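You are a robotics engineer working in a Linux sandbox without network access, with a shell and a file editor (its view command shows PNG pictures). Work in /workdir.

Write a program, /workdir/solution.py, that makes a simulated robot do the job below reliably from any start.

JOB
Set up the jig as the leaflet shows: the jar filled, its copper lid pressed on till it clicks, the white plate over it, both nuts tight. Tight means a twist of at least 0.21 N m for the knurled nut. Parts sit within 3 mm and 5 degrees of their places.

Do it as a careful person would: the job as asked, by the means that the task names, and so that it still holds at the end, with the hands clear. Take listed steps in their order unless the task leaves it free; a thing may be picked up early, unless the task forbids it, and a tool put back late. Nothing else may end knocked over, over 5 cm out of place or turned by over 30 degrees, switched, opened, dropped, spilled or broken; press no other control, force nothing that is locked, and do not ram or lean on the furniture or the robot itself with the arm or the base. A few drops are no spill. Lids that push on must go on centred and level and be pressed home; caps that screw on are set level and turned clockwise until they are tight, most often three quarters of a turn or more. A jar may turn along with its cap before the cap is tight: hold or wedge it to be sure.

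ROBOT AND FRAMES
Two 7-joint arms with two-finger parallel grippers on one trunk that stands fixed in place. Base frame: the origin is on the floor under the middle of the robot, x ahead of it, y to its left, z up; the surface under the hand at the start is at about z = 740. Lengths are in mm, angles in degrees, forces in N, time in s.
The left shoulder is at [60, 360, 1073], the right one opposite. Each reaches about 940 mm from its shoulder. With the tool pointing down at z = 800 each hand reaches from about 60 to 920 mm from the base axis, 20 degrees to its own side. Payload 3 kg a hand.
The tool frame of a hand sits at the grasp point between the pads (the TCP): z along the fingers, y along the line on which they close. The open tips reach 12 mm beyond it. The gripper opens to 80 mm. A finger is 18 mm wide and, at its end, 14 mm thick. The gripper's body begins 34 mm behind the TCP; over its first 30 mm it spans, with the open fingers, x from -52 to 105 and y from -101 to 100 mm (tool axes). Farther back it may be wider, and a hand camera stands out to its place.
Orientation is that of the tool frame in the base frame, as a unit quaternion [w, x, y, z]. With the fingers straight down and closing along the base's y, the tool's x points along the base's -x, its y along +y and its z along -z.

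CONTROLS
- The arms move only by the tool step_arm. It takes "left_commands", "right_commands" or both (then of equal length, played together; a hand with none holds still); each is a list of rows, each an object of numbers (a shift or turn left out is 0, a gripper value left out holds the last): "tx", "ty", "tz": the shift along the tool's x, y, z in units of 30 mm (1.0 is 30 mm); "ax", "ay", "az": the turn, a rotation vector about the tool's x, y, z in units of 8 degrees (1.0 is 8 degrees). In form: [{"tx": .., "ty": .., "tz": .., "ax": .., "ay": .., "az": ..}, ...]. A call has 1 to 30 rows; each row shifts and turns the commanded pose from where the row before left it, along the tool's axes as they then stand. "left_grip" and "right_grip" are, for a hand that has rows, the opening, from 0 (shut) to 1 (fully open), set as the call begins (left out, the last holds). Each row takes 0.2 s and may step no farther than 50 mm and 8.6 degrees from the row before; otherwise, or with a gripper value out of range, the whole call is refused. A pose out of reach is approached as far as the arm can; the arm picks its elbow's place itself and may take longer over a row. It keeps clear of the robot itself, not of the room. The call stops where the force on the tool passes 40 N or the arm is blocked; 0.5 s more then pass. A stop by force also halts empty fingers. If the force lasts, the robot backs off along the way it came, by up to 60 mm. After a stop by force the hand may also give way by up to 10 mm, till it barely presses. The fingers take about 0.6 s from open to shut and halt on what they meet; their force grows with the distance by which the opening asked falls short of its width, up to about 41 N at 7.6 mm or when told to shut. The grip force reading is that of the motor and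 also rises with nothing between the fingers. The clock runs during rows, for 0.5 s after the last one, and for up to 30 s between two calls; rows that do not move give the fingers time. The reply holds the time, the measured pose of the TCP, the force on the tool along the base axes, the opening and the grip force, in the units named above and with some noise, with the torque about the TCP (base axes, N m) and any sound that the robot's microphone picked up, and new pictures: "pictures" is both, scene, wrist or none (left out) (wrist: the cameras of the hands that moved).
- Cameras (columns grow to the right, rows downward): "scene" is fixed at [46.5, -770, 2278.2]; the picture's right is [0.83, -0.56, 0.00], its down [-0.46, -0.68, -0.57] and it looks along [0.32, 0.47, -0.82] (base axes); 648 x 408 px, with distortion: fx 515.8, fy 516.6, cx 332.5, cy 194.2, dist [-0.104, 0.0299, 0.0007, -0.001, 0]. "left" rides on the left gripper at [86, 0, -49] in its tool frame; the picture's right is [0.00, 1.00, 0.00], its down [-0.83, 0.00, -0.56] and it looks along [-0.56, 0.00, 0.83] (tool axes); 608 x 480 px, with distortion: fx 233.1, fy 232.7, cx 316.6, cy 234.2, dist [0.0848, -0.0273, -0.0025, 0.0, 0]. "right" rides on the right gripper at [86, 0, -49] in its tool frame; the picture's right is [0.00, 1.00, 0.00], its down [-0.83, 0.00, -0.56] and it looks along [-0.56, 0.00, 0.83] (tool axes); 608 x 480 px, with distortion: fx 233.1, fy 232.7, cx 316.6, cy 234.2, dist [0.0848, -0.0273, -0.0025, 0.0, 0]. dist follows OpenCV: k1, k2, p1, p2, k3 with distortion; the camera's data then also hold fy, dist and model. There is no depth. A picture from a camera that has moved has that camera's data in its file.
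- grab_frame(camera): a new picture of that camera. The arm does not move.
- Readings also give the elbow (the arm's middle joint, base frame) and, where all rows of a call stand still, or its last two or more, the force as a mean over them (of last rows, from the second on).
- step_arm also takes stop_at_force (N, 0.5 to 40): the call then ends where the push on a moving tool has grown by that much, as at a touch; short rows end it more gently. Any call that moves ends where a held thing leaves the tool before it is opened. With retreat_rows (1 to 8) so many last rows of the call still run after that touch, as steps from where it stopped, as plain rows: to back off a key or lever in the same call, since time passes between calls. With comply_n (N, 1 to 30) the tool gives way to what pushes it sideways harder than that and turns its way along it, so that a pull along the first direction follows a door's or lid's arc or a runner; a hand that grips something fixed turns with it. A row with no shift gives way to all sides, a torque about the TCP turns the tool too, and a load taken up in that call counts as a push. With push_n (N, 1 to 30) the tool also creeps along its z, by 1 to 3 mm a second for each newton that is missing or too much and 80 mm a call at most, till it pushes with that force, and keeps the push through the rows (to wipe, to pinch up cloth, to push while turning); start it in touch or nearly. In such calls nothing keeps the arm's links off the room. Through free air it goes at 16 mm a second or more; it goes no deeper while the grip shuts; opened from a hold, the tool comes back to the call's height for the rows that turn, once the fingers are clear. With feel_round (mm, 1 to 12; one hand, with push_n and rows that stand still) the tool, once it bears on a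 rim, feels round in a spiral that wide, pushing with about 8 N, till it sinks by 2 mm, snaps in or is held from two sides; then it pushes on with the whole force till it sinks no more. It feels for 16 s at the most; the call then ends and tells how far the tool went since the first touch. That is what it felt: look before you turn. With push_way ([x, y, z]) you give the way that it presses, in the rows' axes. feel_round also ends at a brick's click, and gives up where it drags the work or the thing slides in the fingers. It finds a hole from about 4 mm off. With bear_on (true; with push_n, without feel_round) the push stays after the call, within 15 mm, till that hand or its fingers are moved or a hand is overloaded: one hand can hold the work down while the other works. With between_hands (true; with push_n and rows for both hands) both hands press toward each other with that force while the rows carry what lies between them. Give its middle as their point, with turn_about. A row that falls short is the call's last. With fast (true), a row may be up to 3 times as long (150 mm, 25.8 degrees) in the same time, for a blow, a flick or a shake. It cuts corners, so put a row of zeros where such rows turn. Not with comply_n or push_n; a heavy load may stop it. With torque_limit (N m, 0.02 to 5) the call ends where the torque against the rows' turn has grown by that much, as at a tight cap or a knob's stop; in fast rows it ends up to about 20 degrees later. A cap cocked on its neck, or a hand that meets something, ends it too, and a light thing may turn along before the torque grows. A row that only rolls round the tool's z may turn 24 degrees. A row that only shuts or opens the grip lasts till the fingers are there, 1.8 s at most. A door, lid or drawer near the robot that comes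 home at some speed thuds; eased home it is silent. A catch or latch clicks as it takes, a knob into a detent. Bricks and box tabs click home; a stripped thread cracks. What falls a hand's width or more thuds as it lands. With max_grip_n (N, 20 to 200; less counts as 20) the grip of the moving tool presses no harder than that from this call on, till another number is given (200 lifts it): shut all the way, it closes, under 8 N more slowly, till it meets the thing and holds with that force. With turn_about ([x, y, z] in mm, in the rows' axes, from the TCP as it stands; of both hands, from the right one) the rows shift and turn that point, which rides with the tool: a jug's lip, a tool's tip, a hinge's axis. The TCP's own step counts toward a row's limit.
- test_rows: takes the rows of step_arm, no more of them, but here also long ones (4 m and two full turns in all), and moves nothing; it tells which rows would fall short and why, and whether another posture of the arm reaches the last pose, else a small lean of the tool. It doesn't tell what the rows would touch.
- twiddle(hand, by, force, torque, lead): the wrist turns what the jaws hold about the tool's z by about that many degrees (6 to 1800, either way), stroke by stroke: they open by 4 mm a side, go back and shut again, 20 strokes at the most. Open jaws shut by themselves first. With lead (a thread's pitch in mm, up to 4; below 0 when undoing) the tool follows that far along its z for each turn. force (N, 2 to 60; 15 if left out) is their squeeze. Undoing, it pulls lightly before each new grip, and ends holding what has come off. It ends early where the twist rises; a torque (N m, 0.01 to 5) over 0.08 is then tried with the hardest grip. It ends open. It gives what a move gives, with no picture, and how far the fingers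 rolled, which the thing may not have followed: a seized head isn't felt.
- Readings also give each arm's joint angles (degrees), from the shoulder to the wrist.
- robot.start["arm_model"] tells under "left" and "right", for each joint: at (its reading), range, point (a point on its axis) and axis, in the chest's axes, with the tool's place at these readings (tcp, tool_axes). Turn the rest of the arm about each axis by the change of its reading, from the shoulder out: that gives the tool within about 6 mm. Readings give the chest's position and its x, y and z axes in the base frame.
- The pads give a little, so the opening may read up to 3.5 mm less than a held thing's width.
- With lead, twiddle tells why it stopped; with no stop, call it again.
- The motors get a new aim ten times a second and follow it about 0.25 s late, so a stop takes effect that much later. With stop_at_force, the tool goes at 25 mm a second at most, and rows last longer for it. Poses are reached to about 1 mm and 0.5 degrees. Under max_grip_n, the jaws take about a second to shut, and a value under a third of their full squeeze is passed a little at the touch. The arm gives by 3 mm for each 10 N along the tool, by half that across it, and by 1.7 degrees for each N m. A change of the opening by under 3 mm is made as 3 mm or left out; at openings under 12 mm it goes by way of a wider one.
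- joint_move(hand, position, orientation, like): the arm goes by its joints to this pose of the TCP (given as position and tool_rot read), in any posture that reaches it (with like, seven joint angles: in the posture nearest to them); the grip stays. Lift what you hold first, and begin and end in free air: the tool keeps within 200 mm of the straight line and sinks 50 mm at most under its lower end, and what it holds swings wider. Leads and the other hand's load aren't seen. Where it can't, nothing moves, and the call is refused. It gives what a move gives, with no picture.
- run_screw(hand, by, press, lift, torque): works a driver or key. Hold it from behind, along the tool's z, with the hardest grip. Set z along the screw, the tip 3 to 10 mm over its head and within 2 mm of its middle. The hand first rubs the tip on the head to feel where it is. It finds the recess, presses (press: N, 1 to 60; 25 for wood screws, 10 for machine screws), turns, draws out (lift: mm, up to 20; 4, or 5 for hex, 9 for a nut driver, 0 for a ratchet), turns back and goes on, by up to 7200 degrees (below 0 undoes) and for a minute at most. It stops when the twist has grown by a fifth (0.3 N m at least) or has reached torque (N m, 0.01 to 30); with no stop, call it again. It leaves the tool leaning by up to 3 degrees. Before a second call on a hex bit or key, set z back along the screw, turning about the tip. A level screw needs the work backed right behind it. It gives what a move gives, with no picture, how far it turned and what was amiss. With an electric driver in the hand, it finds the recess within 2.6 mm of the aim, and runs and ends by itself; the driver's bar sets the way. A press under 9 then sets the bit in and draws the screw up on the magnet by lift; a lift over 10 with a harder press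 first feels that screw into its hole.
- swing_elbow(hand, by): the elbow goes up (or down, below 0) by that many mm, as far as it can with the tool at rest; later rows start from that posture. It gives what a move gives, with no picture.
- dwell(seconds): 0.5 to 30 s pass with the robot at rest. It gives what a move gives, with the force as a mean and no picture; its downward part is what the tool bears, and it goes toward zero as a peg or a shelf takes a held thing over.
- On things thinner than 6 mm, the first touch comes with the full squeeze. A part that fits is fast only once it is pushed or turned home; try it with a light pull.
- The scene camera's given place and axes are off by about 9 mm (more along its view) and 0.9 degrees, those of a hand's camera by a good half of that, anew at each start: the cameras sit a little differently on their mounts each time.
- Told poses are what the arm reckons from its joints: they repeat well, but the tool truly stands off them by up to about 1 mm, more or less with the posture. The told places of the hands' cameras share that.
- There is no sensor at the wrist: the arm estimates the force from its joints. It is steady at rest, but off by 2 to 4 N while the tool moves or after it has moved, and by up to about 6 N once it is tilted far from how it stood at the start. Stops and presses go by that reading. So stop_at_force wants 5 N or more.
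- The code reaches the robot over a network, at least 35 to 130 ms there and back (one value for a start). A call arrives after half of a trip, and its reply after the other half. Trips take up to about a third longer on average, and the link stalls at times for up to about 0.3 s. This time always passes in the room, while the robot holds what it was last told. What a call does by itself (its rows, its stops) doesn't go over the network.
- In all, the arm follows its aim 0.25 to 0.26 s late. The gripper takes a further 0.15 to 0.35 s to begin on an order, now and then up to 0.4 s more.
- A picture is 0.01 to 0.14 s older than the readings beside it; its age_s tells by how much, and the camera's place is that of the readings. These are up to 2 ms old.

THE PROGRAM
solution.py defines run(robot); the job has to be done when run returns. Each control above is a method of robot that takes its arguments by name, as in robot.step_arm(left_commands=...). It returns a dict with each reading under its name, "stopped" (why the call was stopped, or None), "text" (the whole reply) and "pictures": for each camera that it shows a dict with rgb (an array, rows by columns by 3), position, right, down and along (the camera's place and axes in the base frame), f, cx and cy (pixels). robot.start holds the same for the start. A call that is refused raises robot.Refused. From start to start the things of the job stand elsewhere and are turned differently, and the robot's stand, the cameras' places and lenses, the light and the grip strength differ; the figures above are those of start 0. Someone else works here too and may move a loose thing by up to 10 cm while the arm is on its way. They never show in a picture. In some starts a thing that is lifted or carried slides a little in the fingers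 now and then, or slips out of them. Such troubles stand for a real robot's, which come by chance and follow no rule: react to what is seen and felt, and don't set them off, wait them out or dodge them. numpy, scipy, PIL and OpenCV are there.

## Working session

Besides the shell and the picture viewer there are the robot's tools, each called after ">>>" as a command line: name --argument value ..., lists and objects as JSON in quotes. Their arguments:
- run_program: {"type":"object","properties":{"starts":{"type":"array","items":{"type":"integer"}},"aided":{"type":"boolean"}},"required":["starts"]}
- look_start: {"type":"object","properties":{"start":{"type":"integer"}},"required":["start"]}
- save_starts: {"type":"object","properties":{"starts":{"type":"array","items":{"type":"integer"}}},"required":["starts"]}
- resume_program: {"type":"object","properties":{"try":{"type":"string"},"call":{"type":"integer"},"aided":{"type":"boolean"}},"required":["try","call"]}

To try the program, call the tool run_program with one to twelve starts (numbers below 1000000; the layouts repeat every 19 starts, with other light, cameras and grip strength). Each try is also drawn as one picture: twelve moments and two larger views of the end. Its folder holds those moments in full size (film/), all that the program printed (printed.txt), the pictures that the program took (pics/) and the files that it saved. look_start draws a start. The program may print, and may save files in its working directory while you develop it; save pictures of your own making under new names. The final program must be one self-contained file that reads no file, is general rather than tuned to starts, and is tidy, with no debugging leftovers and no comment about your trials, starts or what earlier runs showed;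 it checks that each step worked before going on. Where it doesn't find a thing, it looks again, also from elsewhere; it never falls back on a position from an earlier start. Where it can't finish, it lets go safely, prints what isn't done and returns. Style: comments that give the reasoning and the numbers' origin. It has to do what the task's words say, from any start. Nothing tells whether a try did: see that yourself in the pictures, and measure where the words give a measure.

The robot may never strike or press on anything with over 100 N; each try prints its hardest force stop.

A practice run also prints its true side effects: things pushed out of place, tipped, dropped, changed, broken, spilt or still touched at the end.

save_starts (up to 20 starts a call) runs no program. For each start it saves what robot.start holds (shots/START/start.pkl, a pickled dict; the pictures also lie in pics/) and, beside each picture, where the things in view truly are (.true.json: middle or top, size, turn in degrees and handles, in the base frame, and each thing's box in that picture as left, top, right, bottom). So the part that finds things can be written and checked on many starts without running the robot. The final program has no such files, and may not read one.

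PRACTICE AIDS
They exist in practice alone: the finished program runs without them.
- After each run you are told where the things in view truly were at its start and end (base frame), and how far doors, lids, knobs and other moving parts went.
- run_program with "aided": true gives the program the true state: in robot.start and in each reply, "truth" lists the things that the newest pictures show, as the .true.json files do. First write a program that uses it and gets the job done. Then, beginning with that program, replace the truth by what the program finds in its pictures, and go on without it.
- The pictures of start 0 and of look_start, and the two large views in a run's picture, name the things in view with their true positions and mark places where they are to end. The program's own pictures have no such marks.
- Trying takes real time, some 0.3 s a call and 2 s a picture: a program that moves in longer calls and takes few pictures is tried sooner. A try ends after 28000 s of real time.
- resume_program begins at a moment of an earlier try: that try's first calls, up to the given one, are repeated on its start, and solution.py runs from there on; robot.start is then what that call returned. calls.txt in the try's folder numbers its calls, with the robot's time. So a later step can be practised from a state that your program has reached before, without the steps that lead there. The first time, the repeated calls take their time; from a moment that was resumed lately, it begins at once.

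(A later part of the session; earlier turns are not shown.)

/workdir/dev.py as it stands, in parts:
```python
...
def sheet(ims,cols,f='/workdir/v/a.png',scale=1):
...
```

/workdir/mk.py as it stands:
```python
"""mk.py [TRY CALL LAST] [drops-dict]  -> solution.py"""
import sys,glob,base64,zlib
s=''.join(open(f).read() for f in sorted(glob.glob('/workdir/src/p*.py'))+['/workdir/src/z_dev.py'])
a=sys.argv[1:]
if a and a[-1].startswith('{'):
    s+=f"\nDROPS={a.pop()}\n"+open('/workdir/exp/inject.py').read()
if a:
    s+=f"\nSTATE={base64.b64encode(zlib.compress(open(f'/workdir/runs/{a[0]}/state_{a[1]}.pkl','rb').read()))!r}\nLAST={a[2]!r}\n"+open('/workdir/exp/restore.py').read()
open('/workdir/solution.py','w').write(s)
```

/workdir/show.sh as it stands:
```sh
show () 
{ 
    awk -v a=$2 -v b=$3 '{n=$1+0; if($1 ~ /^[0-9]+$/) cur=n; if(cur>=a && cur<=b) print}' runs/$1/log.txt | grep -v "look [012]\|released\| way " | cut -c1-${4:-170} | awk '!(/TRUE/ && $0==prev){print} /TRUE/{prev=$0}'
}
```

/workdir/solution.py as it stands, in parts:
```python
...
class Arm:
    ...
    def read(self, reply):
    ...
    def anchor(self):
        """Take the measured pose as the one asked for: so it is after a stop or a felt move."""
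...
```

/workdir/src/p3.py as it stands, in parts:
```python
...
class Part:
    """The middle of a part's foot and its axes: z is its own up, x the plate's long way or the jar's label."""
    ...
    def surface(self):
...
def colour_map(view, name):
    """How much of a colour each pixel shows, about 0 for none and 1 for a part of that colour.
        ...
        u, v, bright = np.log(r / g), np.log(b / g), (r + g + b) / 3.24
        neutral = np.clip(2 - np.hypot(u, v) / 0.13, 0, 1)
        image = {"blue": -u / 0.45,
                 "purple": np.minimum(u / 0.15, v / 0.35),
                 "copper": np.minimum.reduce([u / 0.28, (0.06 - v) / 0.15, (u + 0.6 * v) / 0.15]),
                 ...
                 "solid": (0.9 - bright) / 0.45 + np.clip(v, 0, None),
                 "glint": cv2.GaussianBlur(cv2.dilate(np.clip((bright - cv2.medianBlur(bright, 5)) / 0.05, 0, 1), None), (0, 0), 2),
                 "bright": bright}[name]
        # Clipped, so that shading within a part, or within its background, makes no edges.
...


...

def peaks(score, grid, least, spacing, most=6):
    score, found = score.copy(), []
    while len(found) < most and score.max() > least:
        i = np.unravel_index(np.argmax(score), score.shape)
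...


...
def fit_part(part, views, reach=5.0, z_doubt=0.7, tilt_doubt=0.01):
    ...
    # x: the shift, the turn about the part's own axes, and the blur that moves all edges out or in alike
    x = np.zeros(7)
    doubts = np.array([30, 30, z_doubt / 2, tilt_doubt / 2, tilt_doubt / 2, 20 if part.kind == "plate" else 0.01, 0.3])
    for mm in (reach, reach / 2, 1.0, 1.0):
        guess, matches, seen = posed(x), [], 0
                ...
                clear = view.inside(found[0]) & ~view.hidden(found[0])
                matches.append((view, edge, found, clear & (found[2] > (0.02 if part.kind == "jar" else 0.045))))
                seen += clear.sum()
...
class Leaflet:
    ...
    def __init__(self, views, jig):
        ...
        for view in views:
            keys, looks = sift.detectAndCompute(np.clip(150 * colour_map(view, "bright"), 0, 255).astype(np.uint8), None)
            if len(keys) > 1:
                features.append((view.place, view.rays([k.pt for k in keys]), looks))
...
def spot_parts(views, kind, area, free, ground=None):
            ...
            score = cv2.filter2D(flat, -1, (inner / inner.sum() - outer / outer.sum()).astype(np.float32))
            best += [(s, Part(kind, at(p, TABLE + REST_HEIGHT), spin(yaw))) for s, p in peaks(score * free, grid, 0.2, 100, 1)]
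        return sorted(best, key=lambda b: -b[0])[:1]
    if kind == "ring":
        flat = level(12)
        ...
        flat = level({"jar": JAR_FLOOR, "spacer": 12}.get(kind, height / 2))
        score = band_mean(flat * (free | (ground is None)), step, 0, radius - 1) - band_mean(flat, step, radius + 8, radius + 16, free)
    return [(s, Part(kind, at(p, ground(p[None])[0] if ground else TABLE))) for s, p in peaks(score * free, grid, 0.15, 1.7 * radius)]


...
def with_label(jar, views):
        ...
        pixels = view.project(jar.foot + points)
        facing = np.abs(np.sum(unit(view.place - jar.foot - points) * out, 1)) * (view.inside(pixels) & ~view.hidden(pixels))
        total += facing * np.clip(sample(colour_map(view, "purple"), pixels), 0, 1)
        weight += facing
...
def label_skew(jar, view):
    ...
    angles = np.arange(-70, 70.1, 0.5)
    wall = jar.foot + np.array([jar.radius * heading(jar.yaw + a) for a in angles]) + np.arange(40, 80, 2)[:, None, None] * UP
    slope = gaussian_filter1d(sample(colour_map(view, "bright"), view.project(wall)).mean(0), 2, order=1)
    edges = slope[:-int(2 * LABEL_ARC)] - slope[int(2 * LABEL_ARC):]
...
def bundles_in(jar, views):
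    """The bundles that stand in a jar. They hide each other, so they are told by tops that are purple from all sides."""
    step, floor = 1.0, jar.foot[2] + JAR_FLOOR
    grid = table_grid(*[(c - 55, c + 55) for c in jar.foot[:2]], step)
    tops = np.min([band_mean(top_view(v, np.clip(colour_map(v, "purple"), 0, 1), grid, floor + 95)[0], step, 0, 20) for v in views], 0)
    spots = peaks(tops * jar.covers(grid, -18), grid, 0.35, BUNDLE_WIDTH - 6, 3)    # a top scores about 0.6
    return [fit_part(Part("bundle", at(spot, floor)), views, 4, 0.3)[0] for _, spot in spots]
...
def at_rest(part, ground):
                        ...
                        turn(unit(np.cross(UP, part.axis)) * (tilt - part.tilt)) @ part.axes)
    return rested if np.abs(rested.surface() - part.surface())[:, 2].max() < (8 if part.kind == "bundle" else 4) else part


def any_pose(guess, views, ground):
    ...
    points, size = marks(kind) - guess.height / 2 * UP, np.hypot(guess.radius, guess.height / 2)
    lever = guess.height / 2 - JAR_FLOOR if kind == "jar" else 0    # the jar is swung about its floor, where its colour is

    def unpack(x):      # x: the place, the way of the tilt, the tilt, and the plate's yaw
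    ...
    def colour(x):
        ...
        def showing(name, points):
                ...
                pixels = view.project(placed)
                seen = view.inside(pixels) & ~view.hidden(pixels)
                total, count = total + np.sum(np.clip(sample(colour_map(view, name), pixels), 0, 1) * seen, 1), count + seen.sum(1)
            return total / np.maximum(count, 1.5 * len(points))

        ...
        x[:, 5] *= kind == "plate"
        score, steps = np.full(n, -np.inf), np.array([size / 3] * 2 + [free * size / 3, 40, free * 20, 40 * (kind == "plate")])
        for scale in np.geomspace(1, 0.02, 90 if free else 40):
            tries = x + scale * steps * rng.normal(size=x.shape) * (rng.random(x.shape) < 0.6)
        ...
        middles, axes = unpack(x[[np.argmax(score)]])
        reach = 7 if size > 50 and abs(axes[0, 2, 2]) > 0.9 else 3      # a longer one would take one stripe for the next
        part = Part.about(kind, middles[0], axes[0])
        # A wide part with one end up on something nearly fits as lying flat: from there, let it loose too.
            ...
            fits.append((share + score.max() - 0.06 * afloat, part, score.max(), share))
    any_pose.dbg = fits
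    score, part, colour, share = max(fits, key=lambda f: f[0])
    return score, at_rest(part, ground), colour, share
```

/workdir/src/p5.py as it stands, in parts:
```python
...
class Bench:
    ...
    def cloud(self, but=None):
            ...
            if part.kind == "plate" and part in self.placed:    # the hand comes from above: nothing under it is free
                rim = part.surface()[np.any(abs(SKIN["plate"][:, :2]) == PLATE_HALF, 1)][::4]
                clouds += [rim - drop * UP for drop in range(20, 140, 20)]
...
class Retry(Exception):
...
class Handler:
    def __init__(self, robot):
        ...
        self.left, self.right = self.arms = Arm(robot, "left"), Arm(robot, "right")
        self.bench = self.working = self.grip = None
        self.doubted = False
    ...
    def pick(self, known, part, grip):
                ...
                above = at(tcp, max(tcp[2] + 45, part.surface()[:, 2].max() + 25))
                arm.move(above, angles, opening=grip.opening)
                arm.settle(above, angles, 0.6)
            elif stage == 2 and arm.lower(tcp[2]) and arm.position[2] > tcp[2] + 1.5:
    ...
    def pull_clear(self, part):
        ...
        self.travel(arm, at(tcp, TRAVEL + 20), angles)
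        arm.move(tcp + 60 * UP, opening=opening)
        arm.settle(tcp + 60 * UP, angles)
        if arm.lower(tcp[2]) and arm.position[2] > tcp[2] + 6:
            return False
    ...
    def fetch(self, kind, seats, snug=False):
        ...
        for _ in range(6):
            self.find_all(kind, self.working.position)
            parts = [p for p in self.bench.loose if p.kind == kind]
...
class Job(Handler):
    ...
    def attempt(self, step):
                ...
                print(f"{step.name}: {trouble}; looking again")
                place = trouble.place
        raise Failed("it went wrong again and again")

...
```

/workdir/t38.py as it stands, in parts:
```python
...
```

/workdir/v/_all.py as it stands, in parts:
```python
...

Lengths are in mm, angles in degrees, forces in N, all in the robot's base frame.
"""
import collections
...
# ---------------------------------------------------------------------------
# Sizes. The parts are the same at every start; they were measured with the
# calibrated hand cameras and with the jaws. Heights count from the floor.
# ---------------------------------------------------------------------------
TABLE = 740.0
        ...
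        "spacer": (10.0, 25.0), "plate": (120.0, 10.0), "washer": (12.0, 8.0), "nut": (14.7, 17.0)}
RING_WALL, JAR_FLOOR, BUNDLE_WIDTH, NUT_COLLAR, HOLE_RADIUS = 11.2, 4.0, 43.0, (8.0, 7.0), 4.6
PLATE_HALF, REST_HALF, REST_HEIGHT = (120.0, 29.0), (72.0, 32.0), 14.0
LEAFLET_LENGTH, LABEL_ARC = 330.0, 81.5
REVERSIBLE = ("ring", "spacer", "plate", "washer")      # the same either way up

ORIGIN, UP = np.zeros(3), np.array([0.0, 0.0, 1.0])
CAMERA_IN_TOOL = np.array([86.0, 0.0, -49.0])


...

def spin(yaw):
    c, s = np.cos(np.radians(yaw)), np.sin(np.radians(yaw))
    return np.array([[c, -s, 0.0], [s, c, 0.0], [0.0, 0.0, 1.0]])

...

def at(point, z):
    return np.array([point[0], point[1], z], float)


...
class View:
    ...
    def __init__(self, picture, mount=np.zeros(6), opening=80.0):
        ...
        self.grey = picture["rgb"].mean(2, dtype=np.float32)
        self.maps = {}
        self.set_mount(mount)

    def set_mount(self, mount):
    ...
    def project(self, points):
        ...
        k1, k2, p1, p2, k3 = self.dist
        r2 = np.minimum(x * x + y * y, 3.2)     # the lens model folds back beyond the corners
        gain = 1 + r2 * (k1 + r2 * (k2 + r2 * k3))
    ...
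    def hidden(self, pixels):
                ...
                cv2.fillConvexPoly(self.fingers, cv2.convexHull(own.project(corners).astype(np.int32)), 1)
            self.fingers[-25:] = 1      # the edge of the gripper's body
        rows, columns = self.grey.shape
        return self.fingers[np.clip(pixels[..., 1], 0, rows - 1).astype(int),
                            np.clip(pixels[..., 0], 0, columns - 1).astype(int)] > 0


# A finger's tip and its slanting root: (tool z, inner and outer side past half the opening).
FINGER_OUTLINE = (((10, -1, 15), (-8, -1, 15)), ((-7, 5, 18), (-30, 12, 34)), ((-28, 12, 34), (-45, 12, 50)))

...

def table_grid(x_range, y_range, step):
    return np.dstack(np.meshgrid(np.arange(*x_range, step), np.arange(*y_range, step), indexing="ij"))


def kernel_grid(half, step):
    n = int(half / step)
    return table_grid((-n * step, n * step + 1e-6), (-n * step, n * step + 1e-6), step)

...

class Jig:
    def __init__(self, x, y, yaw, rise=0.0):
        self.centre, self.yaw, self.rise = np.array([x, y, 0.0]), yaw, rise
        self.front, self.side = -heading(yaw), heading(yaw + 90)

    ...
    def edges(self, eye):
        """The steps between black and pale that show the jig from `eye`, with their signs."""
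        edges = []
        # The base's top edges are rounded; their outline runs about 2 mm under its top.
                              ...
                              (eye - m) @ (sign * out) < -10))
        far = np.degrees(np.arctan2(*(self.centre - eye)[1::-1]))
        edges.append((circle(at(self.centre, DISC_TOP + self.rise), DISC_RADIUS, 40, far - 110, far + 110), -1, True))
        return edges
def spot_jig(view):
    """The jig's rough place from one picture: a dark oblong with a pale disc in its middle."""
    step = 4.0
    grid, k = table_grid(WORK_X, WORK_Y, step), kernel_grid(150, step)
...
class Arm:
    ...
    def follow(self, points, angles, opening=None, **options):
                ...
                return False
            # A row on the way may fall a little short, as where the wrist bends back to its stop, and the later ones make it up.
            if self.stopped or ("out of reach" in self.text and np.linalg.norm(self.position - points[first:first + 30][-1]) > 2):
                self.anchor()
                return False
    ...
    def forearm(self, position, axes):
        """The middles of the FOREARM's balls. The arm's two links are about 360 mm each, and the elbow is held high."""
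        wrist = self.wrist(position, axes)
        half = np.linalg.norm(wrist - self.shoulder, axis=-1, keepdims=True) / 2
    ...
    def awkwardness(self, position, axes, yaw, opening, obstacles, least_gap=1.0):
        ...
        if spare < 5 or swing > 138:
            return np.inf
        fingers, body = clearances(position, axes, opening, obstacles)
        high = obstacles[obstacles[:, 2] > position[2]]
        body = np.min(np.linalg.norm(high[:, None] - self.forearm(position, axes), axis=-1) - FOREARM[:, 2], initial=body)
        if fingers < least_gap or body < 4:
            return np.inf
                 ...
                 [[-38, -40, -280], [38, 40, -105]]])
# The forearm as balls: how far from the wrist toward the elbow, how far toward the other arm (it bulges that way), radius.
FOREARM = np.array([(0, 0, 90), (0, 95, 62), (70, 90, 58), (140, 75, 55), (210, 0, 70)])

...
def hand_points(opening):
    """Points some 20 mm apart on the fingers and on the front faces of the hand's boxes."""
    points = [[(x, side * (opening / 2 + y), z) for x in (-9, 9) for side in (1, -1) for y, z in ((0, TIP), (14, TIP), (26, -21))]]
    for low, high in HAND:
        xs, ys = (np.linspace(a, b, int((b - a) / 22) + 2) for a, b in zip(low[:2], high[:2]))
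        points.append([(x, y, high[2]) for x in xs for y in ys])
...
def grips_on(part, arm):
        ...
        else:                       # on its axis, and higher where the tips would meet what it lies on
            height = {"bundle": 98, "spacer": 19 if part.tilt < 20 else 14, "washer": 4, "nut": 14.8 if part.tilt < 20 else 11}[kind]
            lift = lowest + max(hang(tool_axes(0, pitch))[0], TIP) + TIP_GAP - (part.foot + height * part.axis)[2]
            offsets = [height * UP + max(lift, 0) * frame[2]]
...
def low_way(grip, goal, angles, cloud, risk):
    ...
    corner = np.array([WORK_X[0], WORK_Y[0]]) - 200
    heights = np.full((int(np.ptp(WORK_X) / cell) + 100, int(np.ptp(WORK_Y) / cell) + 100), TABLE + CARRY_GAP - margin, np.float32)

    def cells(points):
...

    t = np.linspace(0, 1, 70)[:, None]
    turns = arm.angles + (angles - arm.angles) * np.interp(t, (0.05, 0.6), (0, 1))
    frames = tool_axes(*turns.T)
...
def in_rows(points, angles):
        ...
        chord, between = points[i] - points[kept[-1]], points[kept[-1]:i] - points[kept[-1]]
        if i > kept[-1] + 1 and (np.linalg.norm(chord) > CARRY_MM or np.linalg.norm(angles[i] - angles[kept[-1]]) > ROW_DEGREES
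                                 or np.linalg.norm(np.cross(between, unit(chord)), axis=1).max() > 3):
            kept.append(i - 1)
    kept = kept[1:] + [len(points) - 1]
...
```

```bash
cd /workdir; . ./show.sh; show 047_start3 0 70 150 | head -20
```

```text
0 == the left spacer
23 stray spacer at (788, -258) z749.7 t90 spot 0.34 colour 0.34 share 0.02 | 0:0.36 90:0.36 95:0.32
      TRUE [(692, 137, 764, 0), (740, -45, 890, 0)]
25 UNWIND [122.2, 41.9, -119.1, 150.8, 42.6, 60.5, 31.2]
28 UNWOUND [-15.3, 8.8, -0.3, 105.5, 0.4, 65.8, -15.8]
43 stray spacer at (460, -310) z749.7 t90 spot 0.34 colour 0.58 share 0.08 | 0:0.65 90:0.66 99:0.61
59 stray spacer at (643, -405) z749.7 t90 spot 0.33 colour 0.49 share 0.17 | 0:0.48 90:0.66 92:0.53
59 survey [ 630.2 -469.9    0. ] ['plate at (618, -278) z758 t0', 'nut at (786, -341) z749 t0', 'nut at (771, -253) z749 t0', 'washer at (733, -369) z
```

```bash
cd /workdir; python - <<'E'
p='/workdir/src/p5.py'; s=open(p).read()
s=s.replace("self.bench = self.working = self.grip = None","self.bench = self.working = self.grip = self.mishap = None")
s=s.replace("self.find_all(kind, self.working.position)","self.find_all(kind, self.working.position if self.mishap is None else self.mishap)")
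s=s.replace("                place = trouble.place\n","                place = self.mishap = trouble.place\n")
open(p,'w').write(s)
E
cat > exp/lost.py <<'E'

_restore0 = _restore
def _restore(self):
    step = _restore0(self)
    self.bench.loose = [p for p in self.bench.loose if p.kind not in step]
    for a in self.arms: a.anchor()
    self.working = self.left; self.mishap = np.array([687., 134, 818])
    return step
E
python mk.py 046_start3 193 "the left spacer" && cat exp/lost.py >> solution.py
```

```text
(no output)
```

>>> resume_program --try "046_start3" --call 272 --aided true

```text
start 3: the program ran to its end; ended at 618 s after 74 calls; force stops 0; side effects: none; picture: runs/048_start3/film.png
truly, at the start (base frame, mm): nest ring middle [834.0, -143.0, 749.0], turned -84.0 degrees; sample jar middle [791.0, 254.0, 811.0], turned -91.0 degrees; white hold-down plate middle [618.0, -278.0, 759.0], turned -84.0 degrees; sample bundle middle [631.0, 451.0, 795.0], turned -116.0 degrees; sample bundle middle [716.0, 381.0, 795.0], turned -76.0 degrees; sample bundle middle [811.0, 361.0, 795.0], turned -78.0 degrees; black spacer middle [617.0, -85.0, 752.0], turned -61.0 degrees; thick washer middle [729.0, -200.0, 744.0], turned -94.0 degrees; black spacer middle [569.0, -84.0, 752.0], turned -72.0 degrees; thick washer middle [732.0, -369.0, 744.0], turned -75.0 degrees; copper sample lid middle [608.0, 241.0, 747.0], turned -106.0 degrees; knurled nut middle [770.0, -252.0, 748.0], turned -73.0 degrees; knurled nut middle [786.0, -341.0, 748.0], turned -123.0 degrees; plate rest middle [618.0, -278.0, 747.0], turned -84.0 degrees
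truly, at the end (base frame, mm): nest ring middle [740.0, 50.0, 761.0], turned -84.0 degrees; sample jar middle [738.0, 49.0, 827.0], turned -92.0 degrees; white hold-down plate middle [618.0, -278.0, 759.0], turned -84.0 degrees; sample bundle middle [631.0, 451.0, 795.0], turned -116.0 degrees; sample bundle middle [716.0, 381.0, 795.0], turned -76.0 degrees; sample bundle middle [811.0, 361.0, 795.0], turned -78.0 degrees; black spacer middle [740.0, 145.0, 890.0], turned 151.0 degrees; thick washer middle [729.0, -200.0, 744.0], turned -94.0 degrees; black spacer middle [740.0, -45.0, 890.0], turned -72.0 degrees; thick washer middle [732.0, -369.0, 744.0], turned -75.0 degrees; copper sample lid middle [738.0, 49.0, 894.0], turned -109.0 degrees; knurled nut middle [770.0, -252.0, 748.0], turned -73.0 degrees; knurled nut middle [786.0, -341.0, 748.0], turned -123.0 degrees; plate rest middle [618.0, -278.0, 747.0], turned -84.0 degrees
```

```bash
cd /workdir; . ./show.sh; show 048_start3 0 170 150 | head -24; python mk.py 046_start4 449 "the left washer" && cat exp/lost.py >> solution.py
```

```text
0 == the left spacer
8 stray on base spacer at (692, 137) 0.91
8 pull clear spacer at (692, 137) 10.0 left [692.4 137.4 768.4] [-45.  25.   0.] 25.817954611704636 [695.2 565.1 756.4]
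46 stray spacer at (693, 566) z752.5 t0 spot 0.97 colour 1.00 share 1.00 | 0:2.00 91:1.13 0:1.88
      TRUE [(693, 566, 752, 0), (740, -45, 890, 0)]
46 survey [692.7 565.1 775.8] ['bundle at (630, 451) z796 t0', 'bundle at (811, 362) z796 t0', 'bundle at (716, 381) z795 t0', 'spacer at (693, 566) z
46 plan spacer at (693, 566) tilt 0 cost 5.1 left yaw -60 lean -0 [ 0.  0. 19.] [739.7 145.7 888.9] -60 [0. 0. 1.]
58 grip 19.5 [693.  566.  759.2] [ 3.1 -0.4  2.2]
62 INHAND spacer [740.  145.4 962.1] seen [ 3.9  0.3 -2. ] 0.3 0.96 true off [ 0.4 -0.2 -0.1] tilt 1
67 touch [739.4 145.7 907.3] -0.6 [ 2.  -0.8  0.7]
72 confirm spacer [ 0.5 -0.7 -0. ] 0.0 0.78 2
      TRUE [(740, 145, 890, 0), (740, -45, 890, 0)]
```

>>> resume_program --try "046_start4" --call 482 --aided true

```text
start 4: the program ran to its end; ended at 899 s after 15 calls; force stops 2, the hardest at 49 N; side effects: none; picture: runs/049_start4/film.png
truly, at the start (base frame, mm): nest ring middle [829.0, -141.0, 749.0], turned -109.0 degrees; sample jar middle [814.0, 287.0, 811.0], turned -78.0 degrees; white hold-down plate middle [603.0, -188.0, 759.0], turned -87.0 degrees; sample bundle middle [631.0, 460.0, 795.0], turned -101.0 degrees; sample bundle middle [708.0, 466.0, 795.0], turned -87.0 degrees; sample bundle middle [817.0, 430.0, 795.0], turned -25.0 degrees; black spacer middle [651.0, -25.0, 752.0], turned -70.0 degrees; thick washer middle [736.0, -267.0, 744.0], turned -80.0 degrees; black spacer middle [669.0, -159.0, 752.0], turned -89.0 degrees; thick washer middle [687.0, -259.0, 744.0], turned -93.0 degrees; copper sample lid middle [647.0, 327.0, 747.0], turned -61.0 degrees; knurled nut middle [881.0, -288.0, 748.0], turned -99.0 degrees; knurled nut middle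 [804.0, -273.0, 748.0], turned -59.0 degrees; plate rest middle [603.0, -188.0, 747.0], turned -87.0 degrees
truly, at the end (base frame, mm): nest ring middle [739.0, 50.0, 761.0], turned -109.0 degrees; sample jar middle [739.0, 49.0, 827.0], turned -94.0 degrees; white hold-down plate middle [740.0, 50.0, 918.0], turned -90.0 degrees; sample bundle middle [631.0, 460.0, 795.0], turned -101.0 degrees; sample bundle middle [708.0, 466.0, 795.0], turned -87.0 degrees; sample bundle middle [817.0, 430.0, 795.0], turned -25.0 degrees; thick washer middle [761.0, -62.0, 914.0], turned -127.0 degrees; thick washer middle [695.0, 139.0, 756.0], turned 164.0 degrees; copper sample lid middle [739.0, 49.0, 894.0], turned -65.0 degrees; knurled nut middle [881.0, -288.0, 748.0], turned -99.0 degrees; knurled nut middle [804.0, -273.0, 748.0], turned -59.0 degrees
13 Stopped: the hand cannot get at the washer at (695, 139).
```

```bash
cd /workdir; . ./show.sh; show 049_start4 0 170 150 | head -24
```

```text
0 == the left washer
8 stray on base washer at (695, 139) 0.74
8 pull clear washer at (695, 139) 18.2 left [686.9 141.4 768.4] [-15.  25.   0.] 29.83581450419655 [625.5 297.7 756.4]
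      10 ['stopped in row 5 (left hand): the force on the tool passed its limit at 40 N (the readings are from after the stop)']
      12 ['stopped in row 2 (left hand): the force on the tool passed its limit at 49 N (the readings are from after the stop)']
13 PRINT Stopped: the hand cannot get at the washer at (695, 139).
```

```bash
cd /workdir; sed -i 's/== PLATE_HALF, 1)\]\[::4\]/== PLATE_HALF, 1)][::3]/' src/p5.py; grep -n "PLATE_HALF, 1)" src/p5.py; cat > t39.py <<'E'
from t29 import *
J=load('046_start4',449); b=J.bench
tcp=np.array([686.9,141.4,768.4]); ax=tool_axes(-15,25,0); obs=b.obstacles(tcp)
for h in range(0,200,20): print(h,np.round(clearances(tcp+h*UP,ax,30,obs),1))
E
python t39.py; python t38.py | cut -c1-150
```

```text
33:                rim = part.surface()[np.any(abs(SKIN["plate"][:, :2]) == PLATE_HALF, 1)][::3]
0 [ 8.2 -7.3]
20 [ 4.2 -7.3]
40 [ 4.2 -7.3]
60 [ 4.2 -7.3]
80 [ 4.2 -8.5]
100 [4.2 7.3]
120 [ 4.2 16.4]
140 [ 4.2 33.9]
160 [31.5 50. ]
180 [31.9 50. ]
046_start4
    washer at (695, 139) False
    pull clear washer at (675, 110) 17.2 left [667.77 114.18 768.39] [-30.  25.   0.] 29.73777120880567 [626.28 299.75 756.39]
    washer at (700, -30) False
```

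```bash
cd /workdir; python - <<'E'
p='/workdir/src/p5.py'; s=open(p).read()
s=s.replace('''        arm.move(tcp + 60 * UP, opening=opening)
        arm.settle(tcp + 60 * UP, angles)
''','''        if not arm.move(tcp + 60 * UP, opening=opening):
            return False
        arm.settle(tcp + 60 * UP, angles)
''')
s=s.replace('''                arm.move(above, angles, opening=grip.opening)
''','''                if not arm.move(above, angles, opening=grip.opening) and arm.stopped:
                    raise Retry(f"the hand met something on its way to the {part}", part.middle)
''')
open(p,'w').write(s)
E
cat > t40.py <<'E'
from t29 import *
import re
def risk2(self,points):
    ahead = points[:, 0] - self.jig.centre[0]
    bare = self.jig.over_base(points, 12)
    if self.in_place("plate"): bare = bare & ~np.all(abs(points[:,:2]-self.jig.centre[:2])<(17,120),1)
    return 1 + 6 * bare + np.maximum(-130 - ahead, 0) / 20 + np.maximum(ahead - 30, 0) / 25
class Done(Exception): pass
ims=[]
for run in ('045_start34','045_start36','044_start31'):
  im=np.full((420,900,3),255,np.uint8); px=lambda p:(int(450-(p[1]-50)),int(400-(p[0]-520)))
  cv2.rectangle(im,px((661,175)),px((818,-75)),(0,0,0)); cv2.rectangle(im,px((711,170)),px((769,-70)),(0,160,0))
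  for f in glob.glob(f'runs/{run}/state_*'):
    S=pickle.load(open(f,'rb'))
    if not re.match('the (left|right) (spacer|washer|nut)',S['step']): continue
    J=load(run,int(re.findall(r'\d+',f)[-1])); step=[s for s in J.steps() if s.name==S['step']][0]
    def pick(known,part,grip):
        a=grip.arm; a.aim,a.angles=grip.on(part); J.grip=grip; J.bench.loose.remove(known)
    def carry(seat,gap):
        grip=J.grip; p,ax=grip.pose(*seat[1:]); out=[]
        for rk,c in ((J.bench.risk,(255,0,0)),(lambda q:risk2(J.bench,q),(0,0,255))):
            w=low_way(grip,p+gap*UP,tool_angles(ax,seat.yaw),J.bench.cloud(),rk)[0]
            bare=J.bench.jig.over_base(w,5)&~(bool(J.bench.in_place('plate'))&np.all(abs(w[:,:2]-(740,50))<(24,120),1))
            out.append((len(w),int(bare.sum()),int((w[:,2]>830).sum())))
            for q in w: cv2.circle(im,px(q),1+int(q[2]>830),c,-1)
        print(run,S['step'],out); raise Done
    J.pick,J.carry,J.find_all=pick,carry,lambda *a:0
    try: step.act(step.side)
    except Done: pass
  ims.append(im)
sheet(ims,1,scale=.8)
E
time python t40.py
```

```text
045_start34 the left washer [(64, 2, 20), (53, 1, 30)]
045_start34 the left nut [(55, 5, 17), (75, 1, 32)]
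045_start34 the right washer [(32, 2, 16), (35, 1, 17)]
045_start34 the left spacer [(56, 4, 16), (59, 4, 16)]
045_start34 the right spacer [(27, 4, 16), (29, 4, 14)]
045_start34 the right nut [(27, 0, 17), (27, 1, 18)]
045_start36 the right washer [(25, 1, 15), (49, 2, 17)]
045_start36 the left spacer [(41, 10, 21), (46, 10, 20)]
045_start36 the left washer [(63, 1, 19), (51, 1, 31)]
045_start36 the left nut [(58, 6, 17), (57, 1, 33)]
045_start36 the right spacer [(25, 3, 14), (33, 4, 15)]
045_start36 the right nut [(40, 1, 16), (35, 0, 18)]
044_start31 the left spacer [(45, 12, 20), (47, 11, 20)]
044_start31 the left nut [(52, 6, 20), (55, 1, 33)]
044_start31 the left washer [(64, 1, 26), (52, 1, 32)]
044_start31 the right spacer [(27, 4, 14), (45, 4, 15)]
044_start31 the right washer [(30, 1, 17), (31, 1, 19)]
044_start31 the right nut [(28, 1, 18), (29, 1, 19)]
real	3m6.218s
user	2m43.571s
sys	0m21.758s
```

View /workdir/v/a.png

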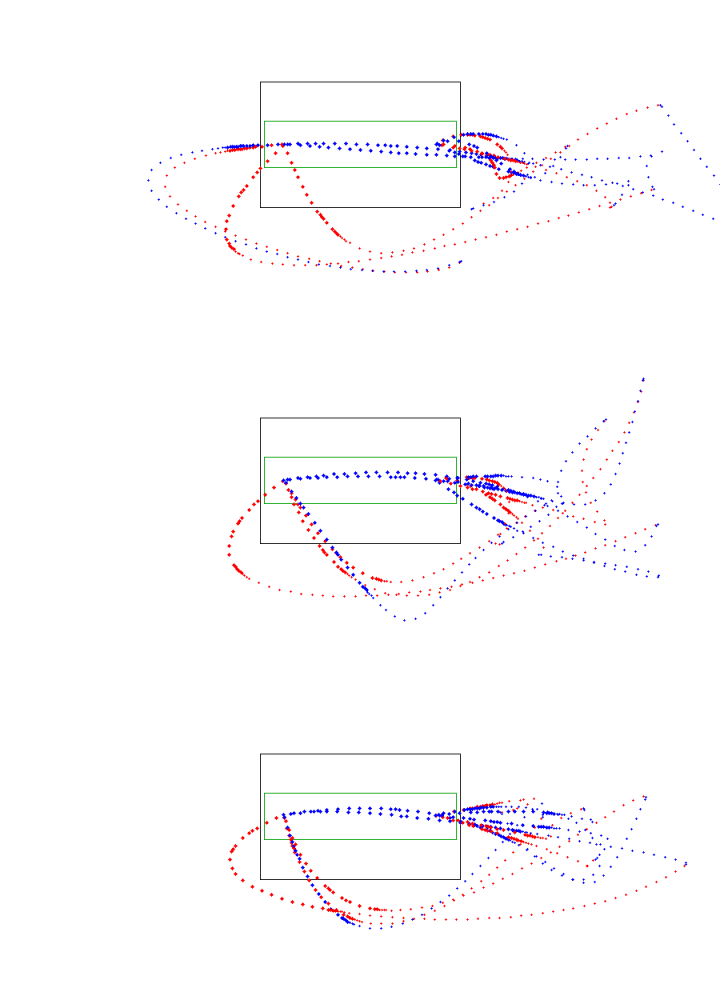

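```bash
cd /workdir
for f in src/p*.py; do awk -v f=$f 'length>120 && !/self.note\(/{print f":"NR":"length}' $f; done | tr '\n' ' '; python -m pyflakes --version; python -m black --version; python -m pycodestyle --version
```

```text
src/p3.py:87:132 src/p3.py:213:121 src/p3.py:270:127 src/p3.py:281:135 src/p3.py:282:134 src/p3.py:353:125 src/p3.py:367:126 src/p3.py:374:121 src/p3.py:377:135 src/p3.py:426:122 src/p3.py:437:123 src/p3.py:451:131 src/p3.py:471:127 src/p3.py:481:121 src/p4.py:64:129 src/p4.py:65:130 src/p4.py:161:122 src/p4.py:174:123 src/p4.py:208:131 src/p4.py:281:133 src/p4.py:299:131 src/p4.py:347:127 src/p5.py:53:125 src/p5.py:55:121 src/p5.py:82:138 src/p5.py:95:122 src/p5.py:176:126 src/p5.py:188:130 src/p5.py:218:141 src/p5.py:221:146 src/p5.py:270:134 src/p5.py:289:135 src/p5.py:294:125 src/p5.py:389:125 src/p5.py:437:129 src/p5.py:451:122 src/p5.py:452:129 src/p5.py:465:121 src/p5.py:489:131 src/p5.py:494:131 src/p5.py:501:125 src/p5.py:626:121 src/p5.py:628:128 src/p5.py:707:141 src/p5.py:719:130 src/p5.py:771:126 src/p5.py:776:122 
python3.13: No module named pyflakes
python3.13: No module named black
python3.13: No module named pycodestyle
```

```bash
cd /workdir; cp -r src src_v7; cat > ed.py <<'E'
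def edit(name, pairs):
    p=f'/workdir/src/{name}.py'; s=open(p).read()
    for a,b in pairs:
        assert s.count(a)==1,(s.count(a),a)
        s=s.replace(a,b)
    open(p,'w').write(s)
E
cat > e1.py <<'E'
from ed import edit
edit('p1',[
('''Lengths are in mm, angles in degrees, forces in N, all in the robot's base frame.
''','''The hand cameras are calibrated on the jig itself. Each part is found by its colour and measured by
laying its outline on several pictures. A grip and a low way to its place are planned against a
point cloud of all that is known. Each step is checked by sight or by feel; after a mishap the
place is looked at again and the step is repeated.

Lengths are in mm, angles in degrees, forces in N, all in the robot's base frame.
'''),
('''# Sizes. The parts are the same at every start; they were measured with the
# calibrated hand cameras and with the jaws. Heights count from the floor.
''','''# Sizes of the jig and its parts, as the calibrated hand cameras and the jaws
# measure them. Heights count from the floor.
'''),
('''RING_WALL, JAR_FLOOR, BUNDLE_WIDTH, NUT_COLLAR, HOLE_RADIUS = 11.2, 4.0, 43.0, (8.0, 7.0), 4.6
PLATE_HALF, REST_HALF, REST_HEIGHT = (120.0, 29.0), (72.0, 32.0), 14.0
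LEAFLET_LENGTH, LABEL_ARC = 330.0, 81.5
''','''RING_WALL, JAR_FLOOR, BUNDLE_WIDTH = 11.2, 4.0, 43.0
NUT_COLLAR = (8.0, 7.0)         # radius and height of the collar under the knurled head
PLATE_HALF, HOLE_RADIUS = (120.0, 29.0), 4.6
REST_HALF, REST_HEIGHT = (72.0, 32.0), 14.0     # the block that the plate lies on
LEAFLET_LENGTH = 330.0          # up its slope
LABEL_ARC = 81.5                # degrees of the jar's wall that its label covers
'''),
('''CAMERA_IN_TOOL = np.array([86.0, 0.0, -49.0])
''','''CAMERA_IN_TOOL = np.array([86.0, 0.0, -49.0])       # from the robot's description
'''),
('''def spin(yaw):
''','''def spin(yaw):
    """Rotation matrix about the upright."""
'''),
('''def at(point, z):
''','''def at(point, z):
    """The point over or under a given one at height z."""
'''),
])
edit('p2',[
('''        r2 = np.minimum(x * x + y * y, 3.2)     # the lens''','''        r2 = np.minimum(x * x + y * y, 3.2)     # the lens'''),
('''        self.maps = {}
        self.set_mount(mount)
''','''        self.maps = {}
        self.set_mount(mount)
'''),
('''            self.fingers[-25:] = 1      # the edge of the gripper's body
''','''            self.fingers[-25:] = 1      # the edge of the gripper's body
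'''),
('''def table_grid(x_range, y_range, step):
''','''def table_grid(x_range, y_range, step):
    """An array of (x, y) points, indexed like a top view."""
'''),
('''def kernel_grid(half, step):
''','''def kernel_grid(half, step):
    """The same round the origin, with an odd number of cells."""
'''),
('''class Jig:
''','''class Jig:
    """The jig's place and turn; rise is how much higher than TABLE an arm's camera finds its foot."""

'''),
('''        """The steps between black and pale that show the jig from `eye`, with their signs."""
''','''        """The steps between black and pale: each edge, its sign, and whether it shows from `eye`."""
'''),
("        far = np.degrees(np.arctan2(*(self.centre - eye)[1::-1]))\n","        far = bearing(self.centre - eye)\n"),
('''    """The jig's rough place from one picture: a dark oblong with a pale disc in its middle."""
''','''    """A score and the jig's rough place from one picture: a dark oblong with a pale disc in its middle."""
'''),
])
edit('p3',[
('''                 "glint": cv2.GaussianBlur(cv2.dilate(np.clip((bright - cv2.medianBlur(bright, 5)) / 0.05, 0, 1), None), (0, 0), 2),
''','''                 "glint": cv2.GaussianBlur(cv2.dilate(thin_and_bright, None), (0, 0), 2),
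'''),
('''        neutral = np.clip(2 - np.hypot(u, v) / 0.13, 0, 1)
''','''        neutral = np.clip(2 - np.hypot(u, v) / 0.13, 0, 1)
        thin_and_bright = np.clip((bright - cv2.medianBlur(bright, 5)) / 0.05, 0, 1)
'''),
('''def peaks(score, grid, least, spacing, most=6):
''','''def peaks(score, grid, least, spacing, most=6):
    """The highest scores with their places, best first and at least `spacing` apart."""
'''),
('''    x = np.zeros(7)
    doubts''','''    x = np.zeros(7)
    least_step = 0.02 if part.kind == "jar" else 0.045      # per pixel: over the grain; glass shows faintly
    doubts'''),
("(found[2] > (0.02 if part.kind == \"jar\" else 0.045))","(found[2] > least_step)"),
('''            keys, looks = sift.detectAndCompute(np.clip(150 * colour_map(view, "bright"), 0, 255).astype(np.uint8), None)
''','''            grey = np.clip(150 * colour_map(view, "bright"), 0, 255).astype(np.uint8)
            keys, looks = sift.detectAndCompute(grey, None)
'''),
('''            best += [(s, Part(kind, at(p, TABLE + REST_HEIGHT), spin(yaw))) for s, p in peaks(score * free, grid, 0.2, 100, 1)]
''','''            best += [(s, Part(kind, at(p, TABLE + REST_HEIGHT), spin(yaw)))
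                     for s, p in peaks(score * free, grid, 0.2, 100, 1)]
'''),
('''        score = band_mean(flat * (free | (ground is None)), step, 0, radius - 1) - band_mean(flat, step, radius + 8, radius + 16, free)
    return [(s, Part(kind, at(p, ground(p[None])[0] if ground else TABLE))) for s, p in peaks(score * free, grid, 0.15, 1.7 * radius)]
''','''        score = (band_mean(flat * (free | (ground is None)), step, 0, radius - 1)
                 - band_mean(flat, step, radius + 8, radius + 16, free))
    return [(s, Part(kind, at(p, ground(p[None])[0] if ground else TABLE)))
            for s, p in peaks(score * free, grid, 0.15, 1.7 * radius)]
'''),
('''        facing = np.abs(np.sum(unit(view.place - jar.foot - points) * out, 1)) * (view.inside(pixels) & ~view.hidden(pixels))
''','''        facing = np.abs(np.sum(unit(view.place - jar.foot - points) * out, 1)) * view.shows(pixels)
'''),
('''    wall = jar.foot + np.array([jar.radius * heading(jar.yaw + a) for a in angles]) + np.arange(40, 80, 2)[:, None, None] * UP
''','''    arc = np.array([jar.radius * heading(jar.yaw + a) for a in angles])
    wall = jar.foot + arc + np.arange(40, 80, 2)[:, None, None] * UP
'''),
('''    """The bundles that stand in a jar. They hide each other, so they are told by tops that are purple from all sides."""
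''','''    """The bundles that stand in a jar. They hide each other, so each is told by a top that is purple from all sides."""
'''.replace('so each is told by a top that is purple from all sides','so look for tops that are purple from all sides')),
('''    tops = np.min([band_mean(top_view(v, np.clip(colour_map(v, "purple"), 0, 1), grid, floor + 95)[0], step, 0, 20) for v in views], 0)
''','''    flats = [top_view(v, np.clip(colour_map(v, "purple"), 0, 1), grid, floor + 95)[0] for v in views]
    tops = np.min([band_mean(flat, step, 0, 20) for flat in flats], 0)
'''),
('''    return rested if np.abs(rested.surface() - part.surface())[:, 2].max() < (8 if part.kind == "bundle" else 4) else part
''','''    doubt = 8 if part.kind == "bundle" else 4       # a bundle's wrapper is loose
    return rested if np.abs(rested.surface() - part.surface())[:, 2].max() < doubt else part
'''),
('''    lever = guess.height / 2 - JAR_FLOOR if kind == "jar" else 0    # the jar is swung about its floor, where its colour is
''','''    lever = guess.height / 2 - JAR_FLOOR if kind == "jar" else 0    # the jar is swung about its copper floor
'''),
('''                seen = view.inside(pixels) & ~view.hidden(pixels)
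                total, count = total + np.sum(np.clip(sample(colour_map(view, name), pixels), 0, 1) * seen, 1), count + seen.sum(1)
''','''                seen = view.shows(pixels)
                total = total + np.sum(np.clip(sample(colour_map(view, name), pixels), 0, 1) * seen, 1)
                count = count + seen.sum(1)
'''),
('''        score, steps = np.full(n, -np.inf), np.array([size / 3] * 2 + [free * size / 3, 40, free * 20, 40 * (kind == "plate")])
''','''        score = np.full(n, -np.inf)
        steps = np.array([size / 3, size / 3, free * size / 3, 40, free * 20, 40 * (kind == "plate")])
'''),
('''        reach = 7 if size > 50 and abs(axes[0, 2, 2]) > 0.9 else 3      # a longer one would take one stripe for the next
''','''        # A longer reach would take one stripe of a lying bundle for the next.
        reach = 7 if size > 50 and abs(axes[0, 2, 2]) > 0.9 else 3
'''),
('''    any_pose.dbg = fits
    score, part, colour, share = max(fits, key=lambda f: f[0])
    return score, at_rest(part, ground), colour, share''','''    score, part, shown, share = max(fits, key=lambda f: f[0])
    return score, at_rest(part, ground), shown, share'''),
])
import re
p='/workdir/src/p3.py'; s=open(p).read()
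s,n=re.subn(r'\((\w+)\.inside\((\w+)\) & ~\1\.hidden\(\2\)\)(?= \* steep|\))',r'\1.shows(\2)',s); print(n)
s,n=re.subn(r'(\w+)\.inside\(([\w\[\]]+)\) & ~\1\.hidden\(\2\)',r'\1.shows(\2)',s); print(n)
open(p,'w').write(s)
edit('p2',[('''                            np.clip(pixels[..., 0], 0, columns - 1).astype(int)] > 0
''','''                            np.clip(pixels[..., 0], 0, columns - 1).astype(int)] > 0

    def shows(self, pixels):
        return self.inside(pixels) & ~self.hidden(pixels)
''')])
edit('p4',[
('''            # A row on the way may fall a little short, as where the wrist bends back to its stop, and the later ones make it up.
            if self.stopped or ("out of reach" in self.text and np.linalg.norm(self.position - points[first:first + 30][-1]) > 2):
''','''            # A row on the way may fall a little short, as at the wrist's stop, and the later ones make it up.
            short = np.linalg.norm(self.position - points[first:first + 30][-1])
            if self.stopped or ("out of reach" in self.text and short > 2):
'''),
('''        """The middles of the FOREARM's balls. The arm's two links are about 360 mm each, and the elbow is held high."""
''','''        """The middles of the FOREARM's balls. The two links are about 360 mm each, and the elbow is held high."""
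'''),
('''        body = np.min(np.linalg.norm(high[:, None] - self.forearm(position, axes), axis=-1) - FOREARM[:, 2], initial=body)
''','''        to_forearm = np.linalg.norm(high[:, None] - self.forearm(position, axes), axis=-1) - FOREARM[:, 2]
        body = np.min(to_forearm, initial=body)
'''),
('''            return np.inf
        return (max(10 / max''','''            return np.inf
        # Free of cost are 10 mm round the fingers, 20 mm round the hand and 30 mm of spare reach.
        return (max(10 / max'''),
('''# The forearm as balls: how far from the wrist toward the elbow, how far toward the other arm (it bulges that way), radius.
''','''# The forearm as balls: how far from the wrist toward the elbow, how far it bulges toward the other arm, radius.
'''),
('''    points = [[(x, side * (opening / 2 + y), z) for x in (-9, 9) for side in (1, -1) for y, z in ((0, TIP), (14, TIP), (26, -21))]]
''','''    points = [[(x, side * (opening / 2 + y), z)
               for x in (-9, 9) for side in (1, -1) for y, z in ((0, TIP), (14, TIP), (26, -21))]]
'''),
('''            height = {"bundle": 98, "spacer": 19 if part.tilt < 20 else 14, "washer": 4, "nut": 14.8 if part.tilt < 20 else 11}[kind]
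''','''            standing, lying = {"bundle": (98, 98), "spacer": (19, 14), "washer": (4, 4), "nut": (14.8, 11)}[kind]
            height = standing if part.tilt < 20 else lying
'''),
('''    heights = np.full((int(np.ptp(WORK_X) / cell) + 100, int(np.ptp(WORK_Y) / cell) + 100), TABLE + CARRY_GAP - margin, np.float32)
''','''    shape = [int(np.ptp(span) / cell) + 100 for span in (WORK_X, WORK_Y)]
    heights = np.full(shape, TABLE + CARRY_GAP - margin, np.float32)
'''),
('''    t = np.linspace(0, 1, 70)[:, None]
''','''    # The hand turns early on the way. body: points on the hand, the part and the forearm, from the TCP.
    t = np.linspace(0, 1, 70)[:, None]
'''),
('''        if i > kept[-1] + 1 and (np.linalg.norm(chord) > CARRY_MM or np.linalg.norm(angles[i] - angles[kept[-1]]) > ROW_DEGREES
                                 or np.linalg.norm(np.cross(between, unit(chord)), axis=1).max() > 3):
''','''        too_long = np.linalg.norm(chord) > CARRY_MM or np.linalg.norm(angles[i] - angles[kept[-1]]) > ROW_DEGREES
        if i > kept[-1] + 1 and (too_long or np.linalg.norm(np.cross(between, unit(chord)), axis=1).max() > 3):
'''),
])
E
python e1.py; grep -n "shows(" src/p3.py; for f in src/p[1-4].py; do awk -v f=$f 'length>120 && !/self.note\(/{print f":"NR":"length}' $f; done
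```

```text
2
3
71:        table = flat[view.shows(pixels)]
102:        w = view.shows(pixels) * steep ** 2
193:                clear = view.shows(found[0])
347:    if not np.all(view.shows(pixels)):
360:        facing = np.abs(np.sum(unit(view.place - jar.foot - points) * out, 1)) * view.shows(pixels)
399:        contrasts.append((face - bore) * on_black * view.shows(pixels))
460:                seen = view.shows(pixels)
```

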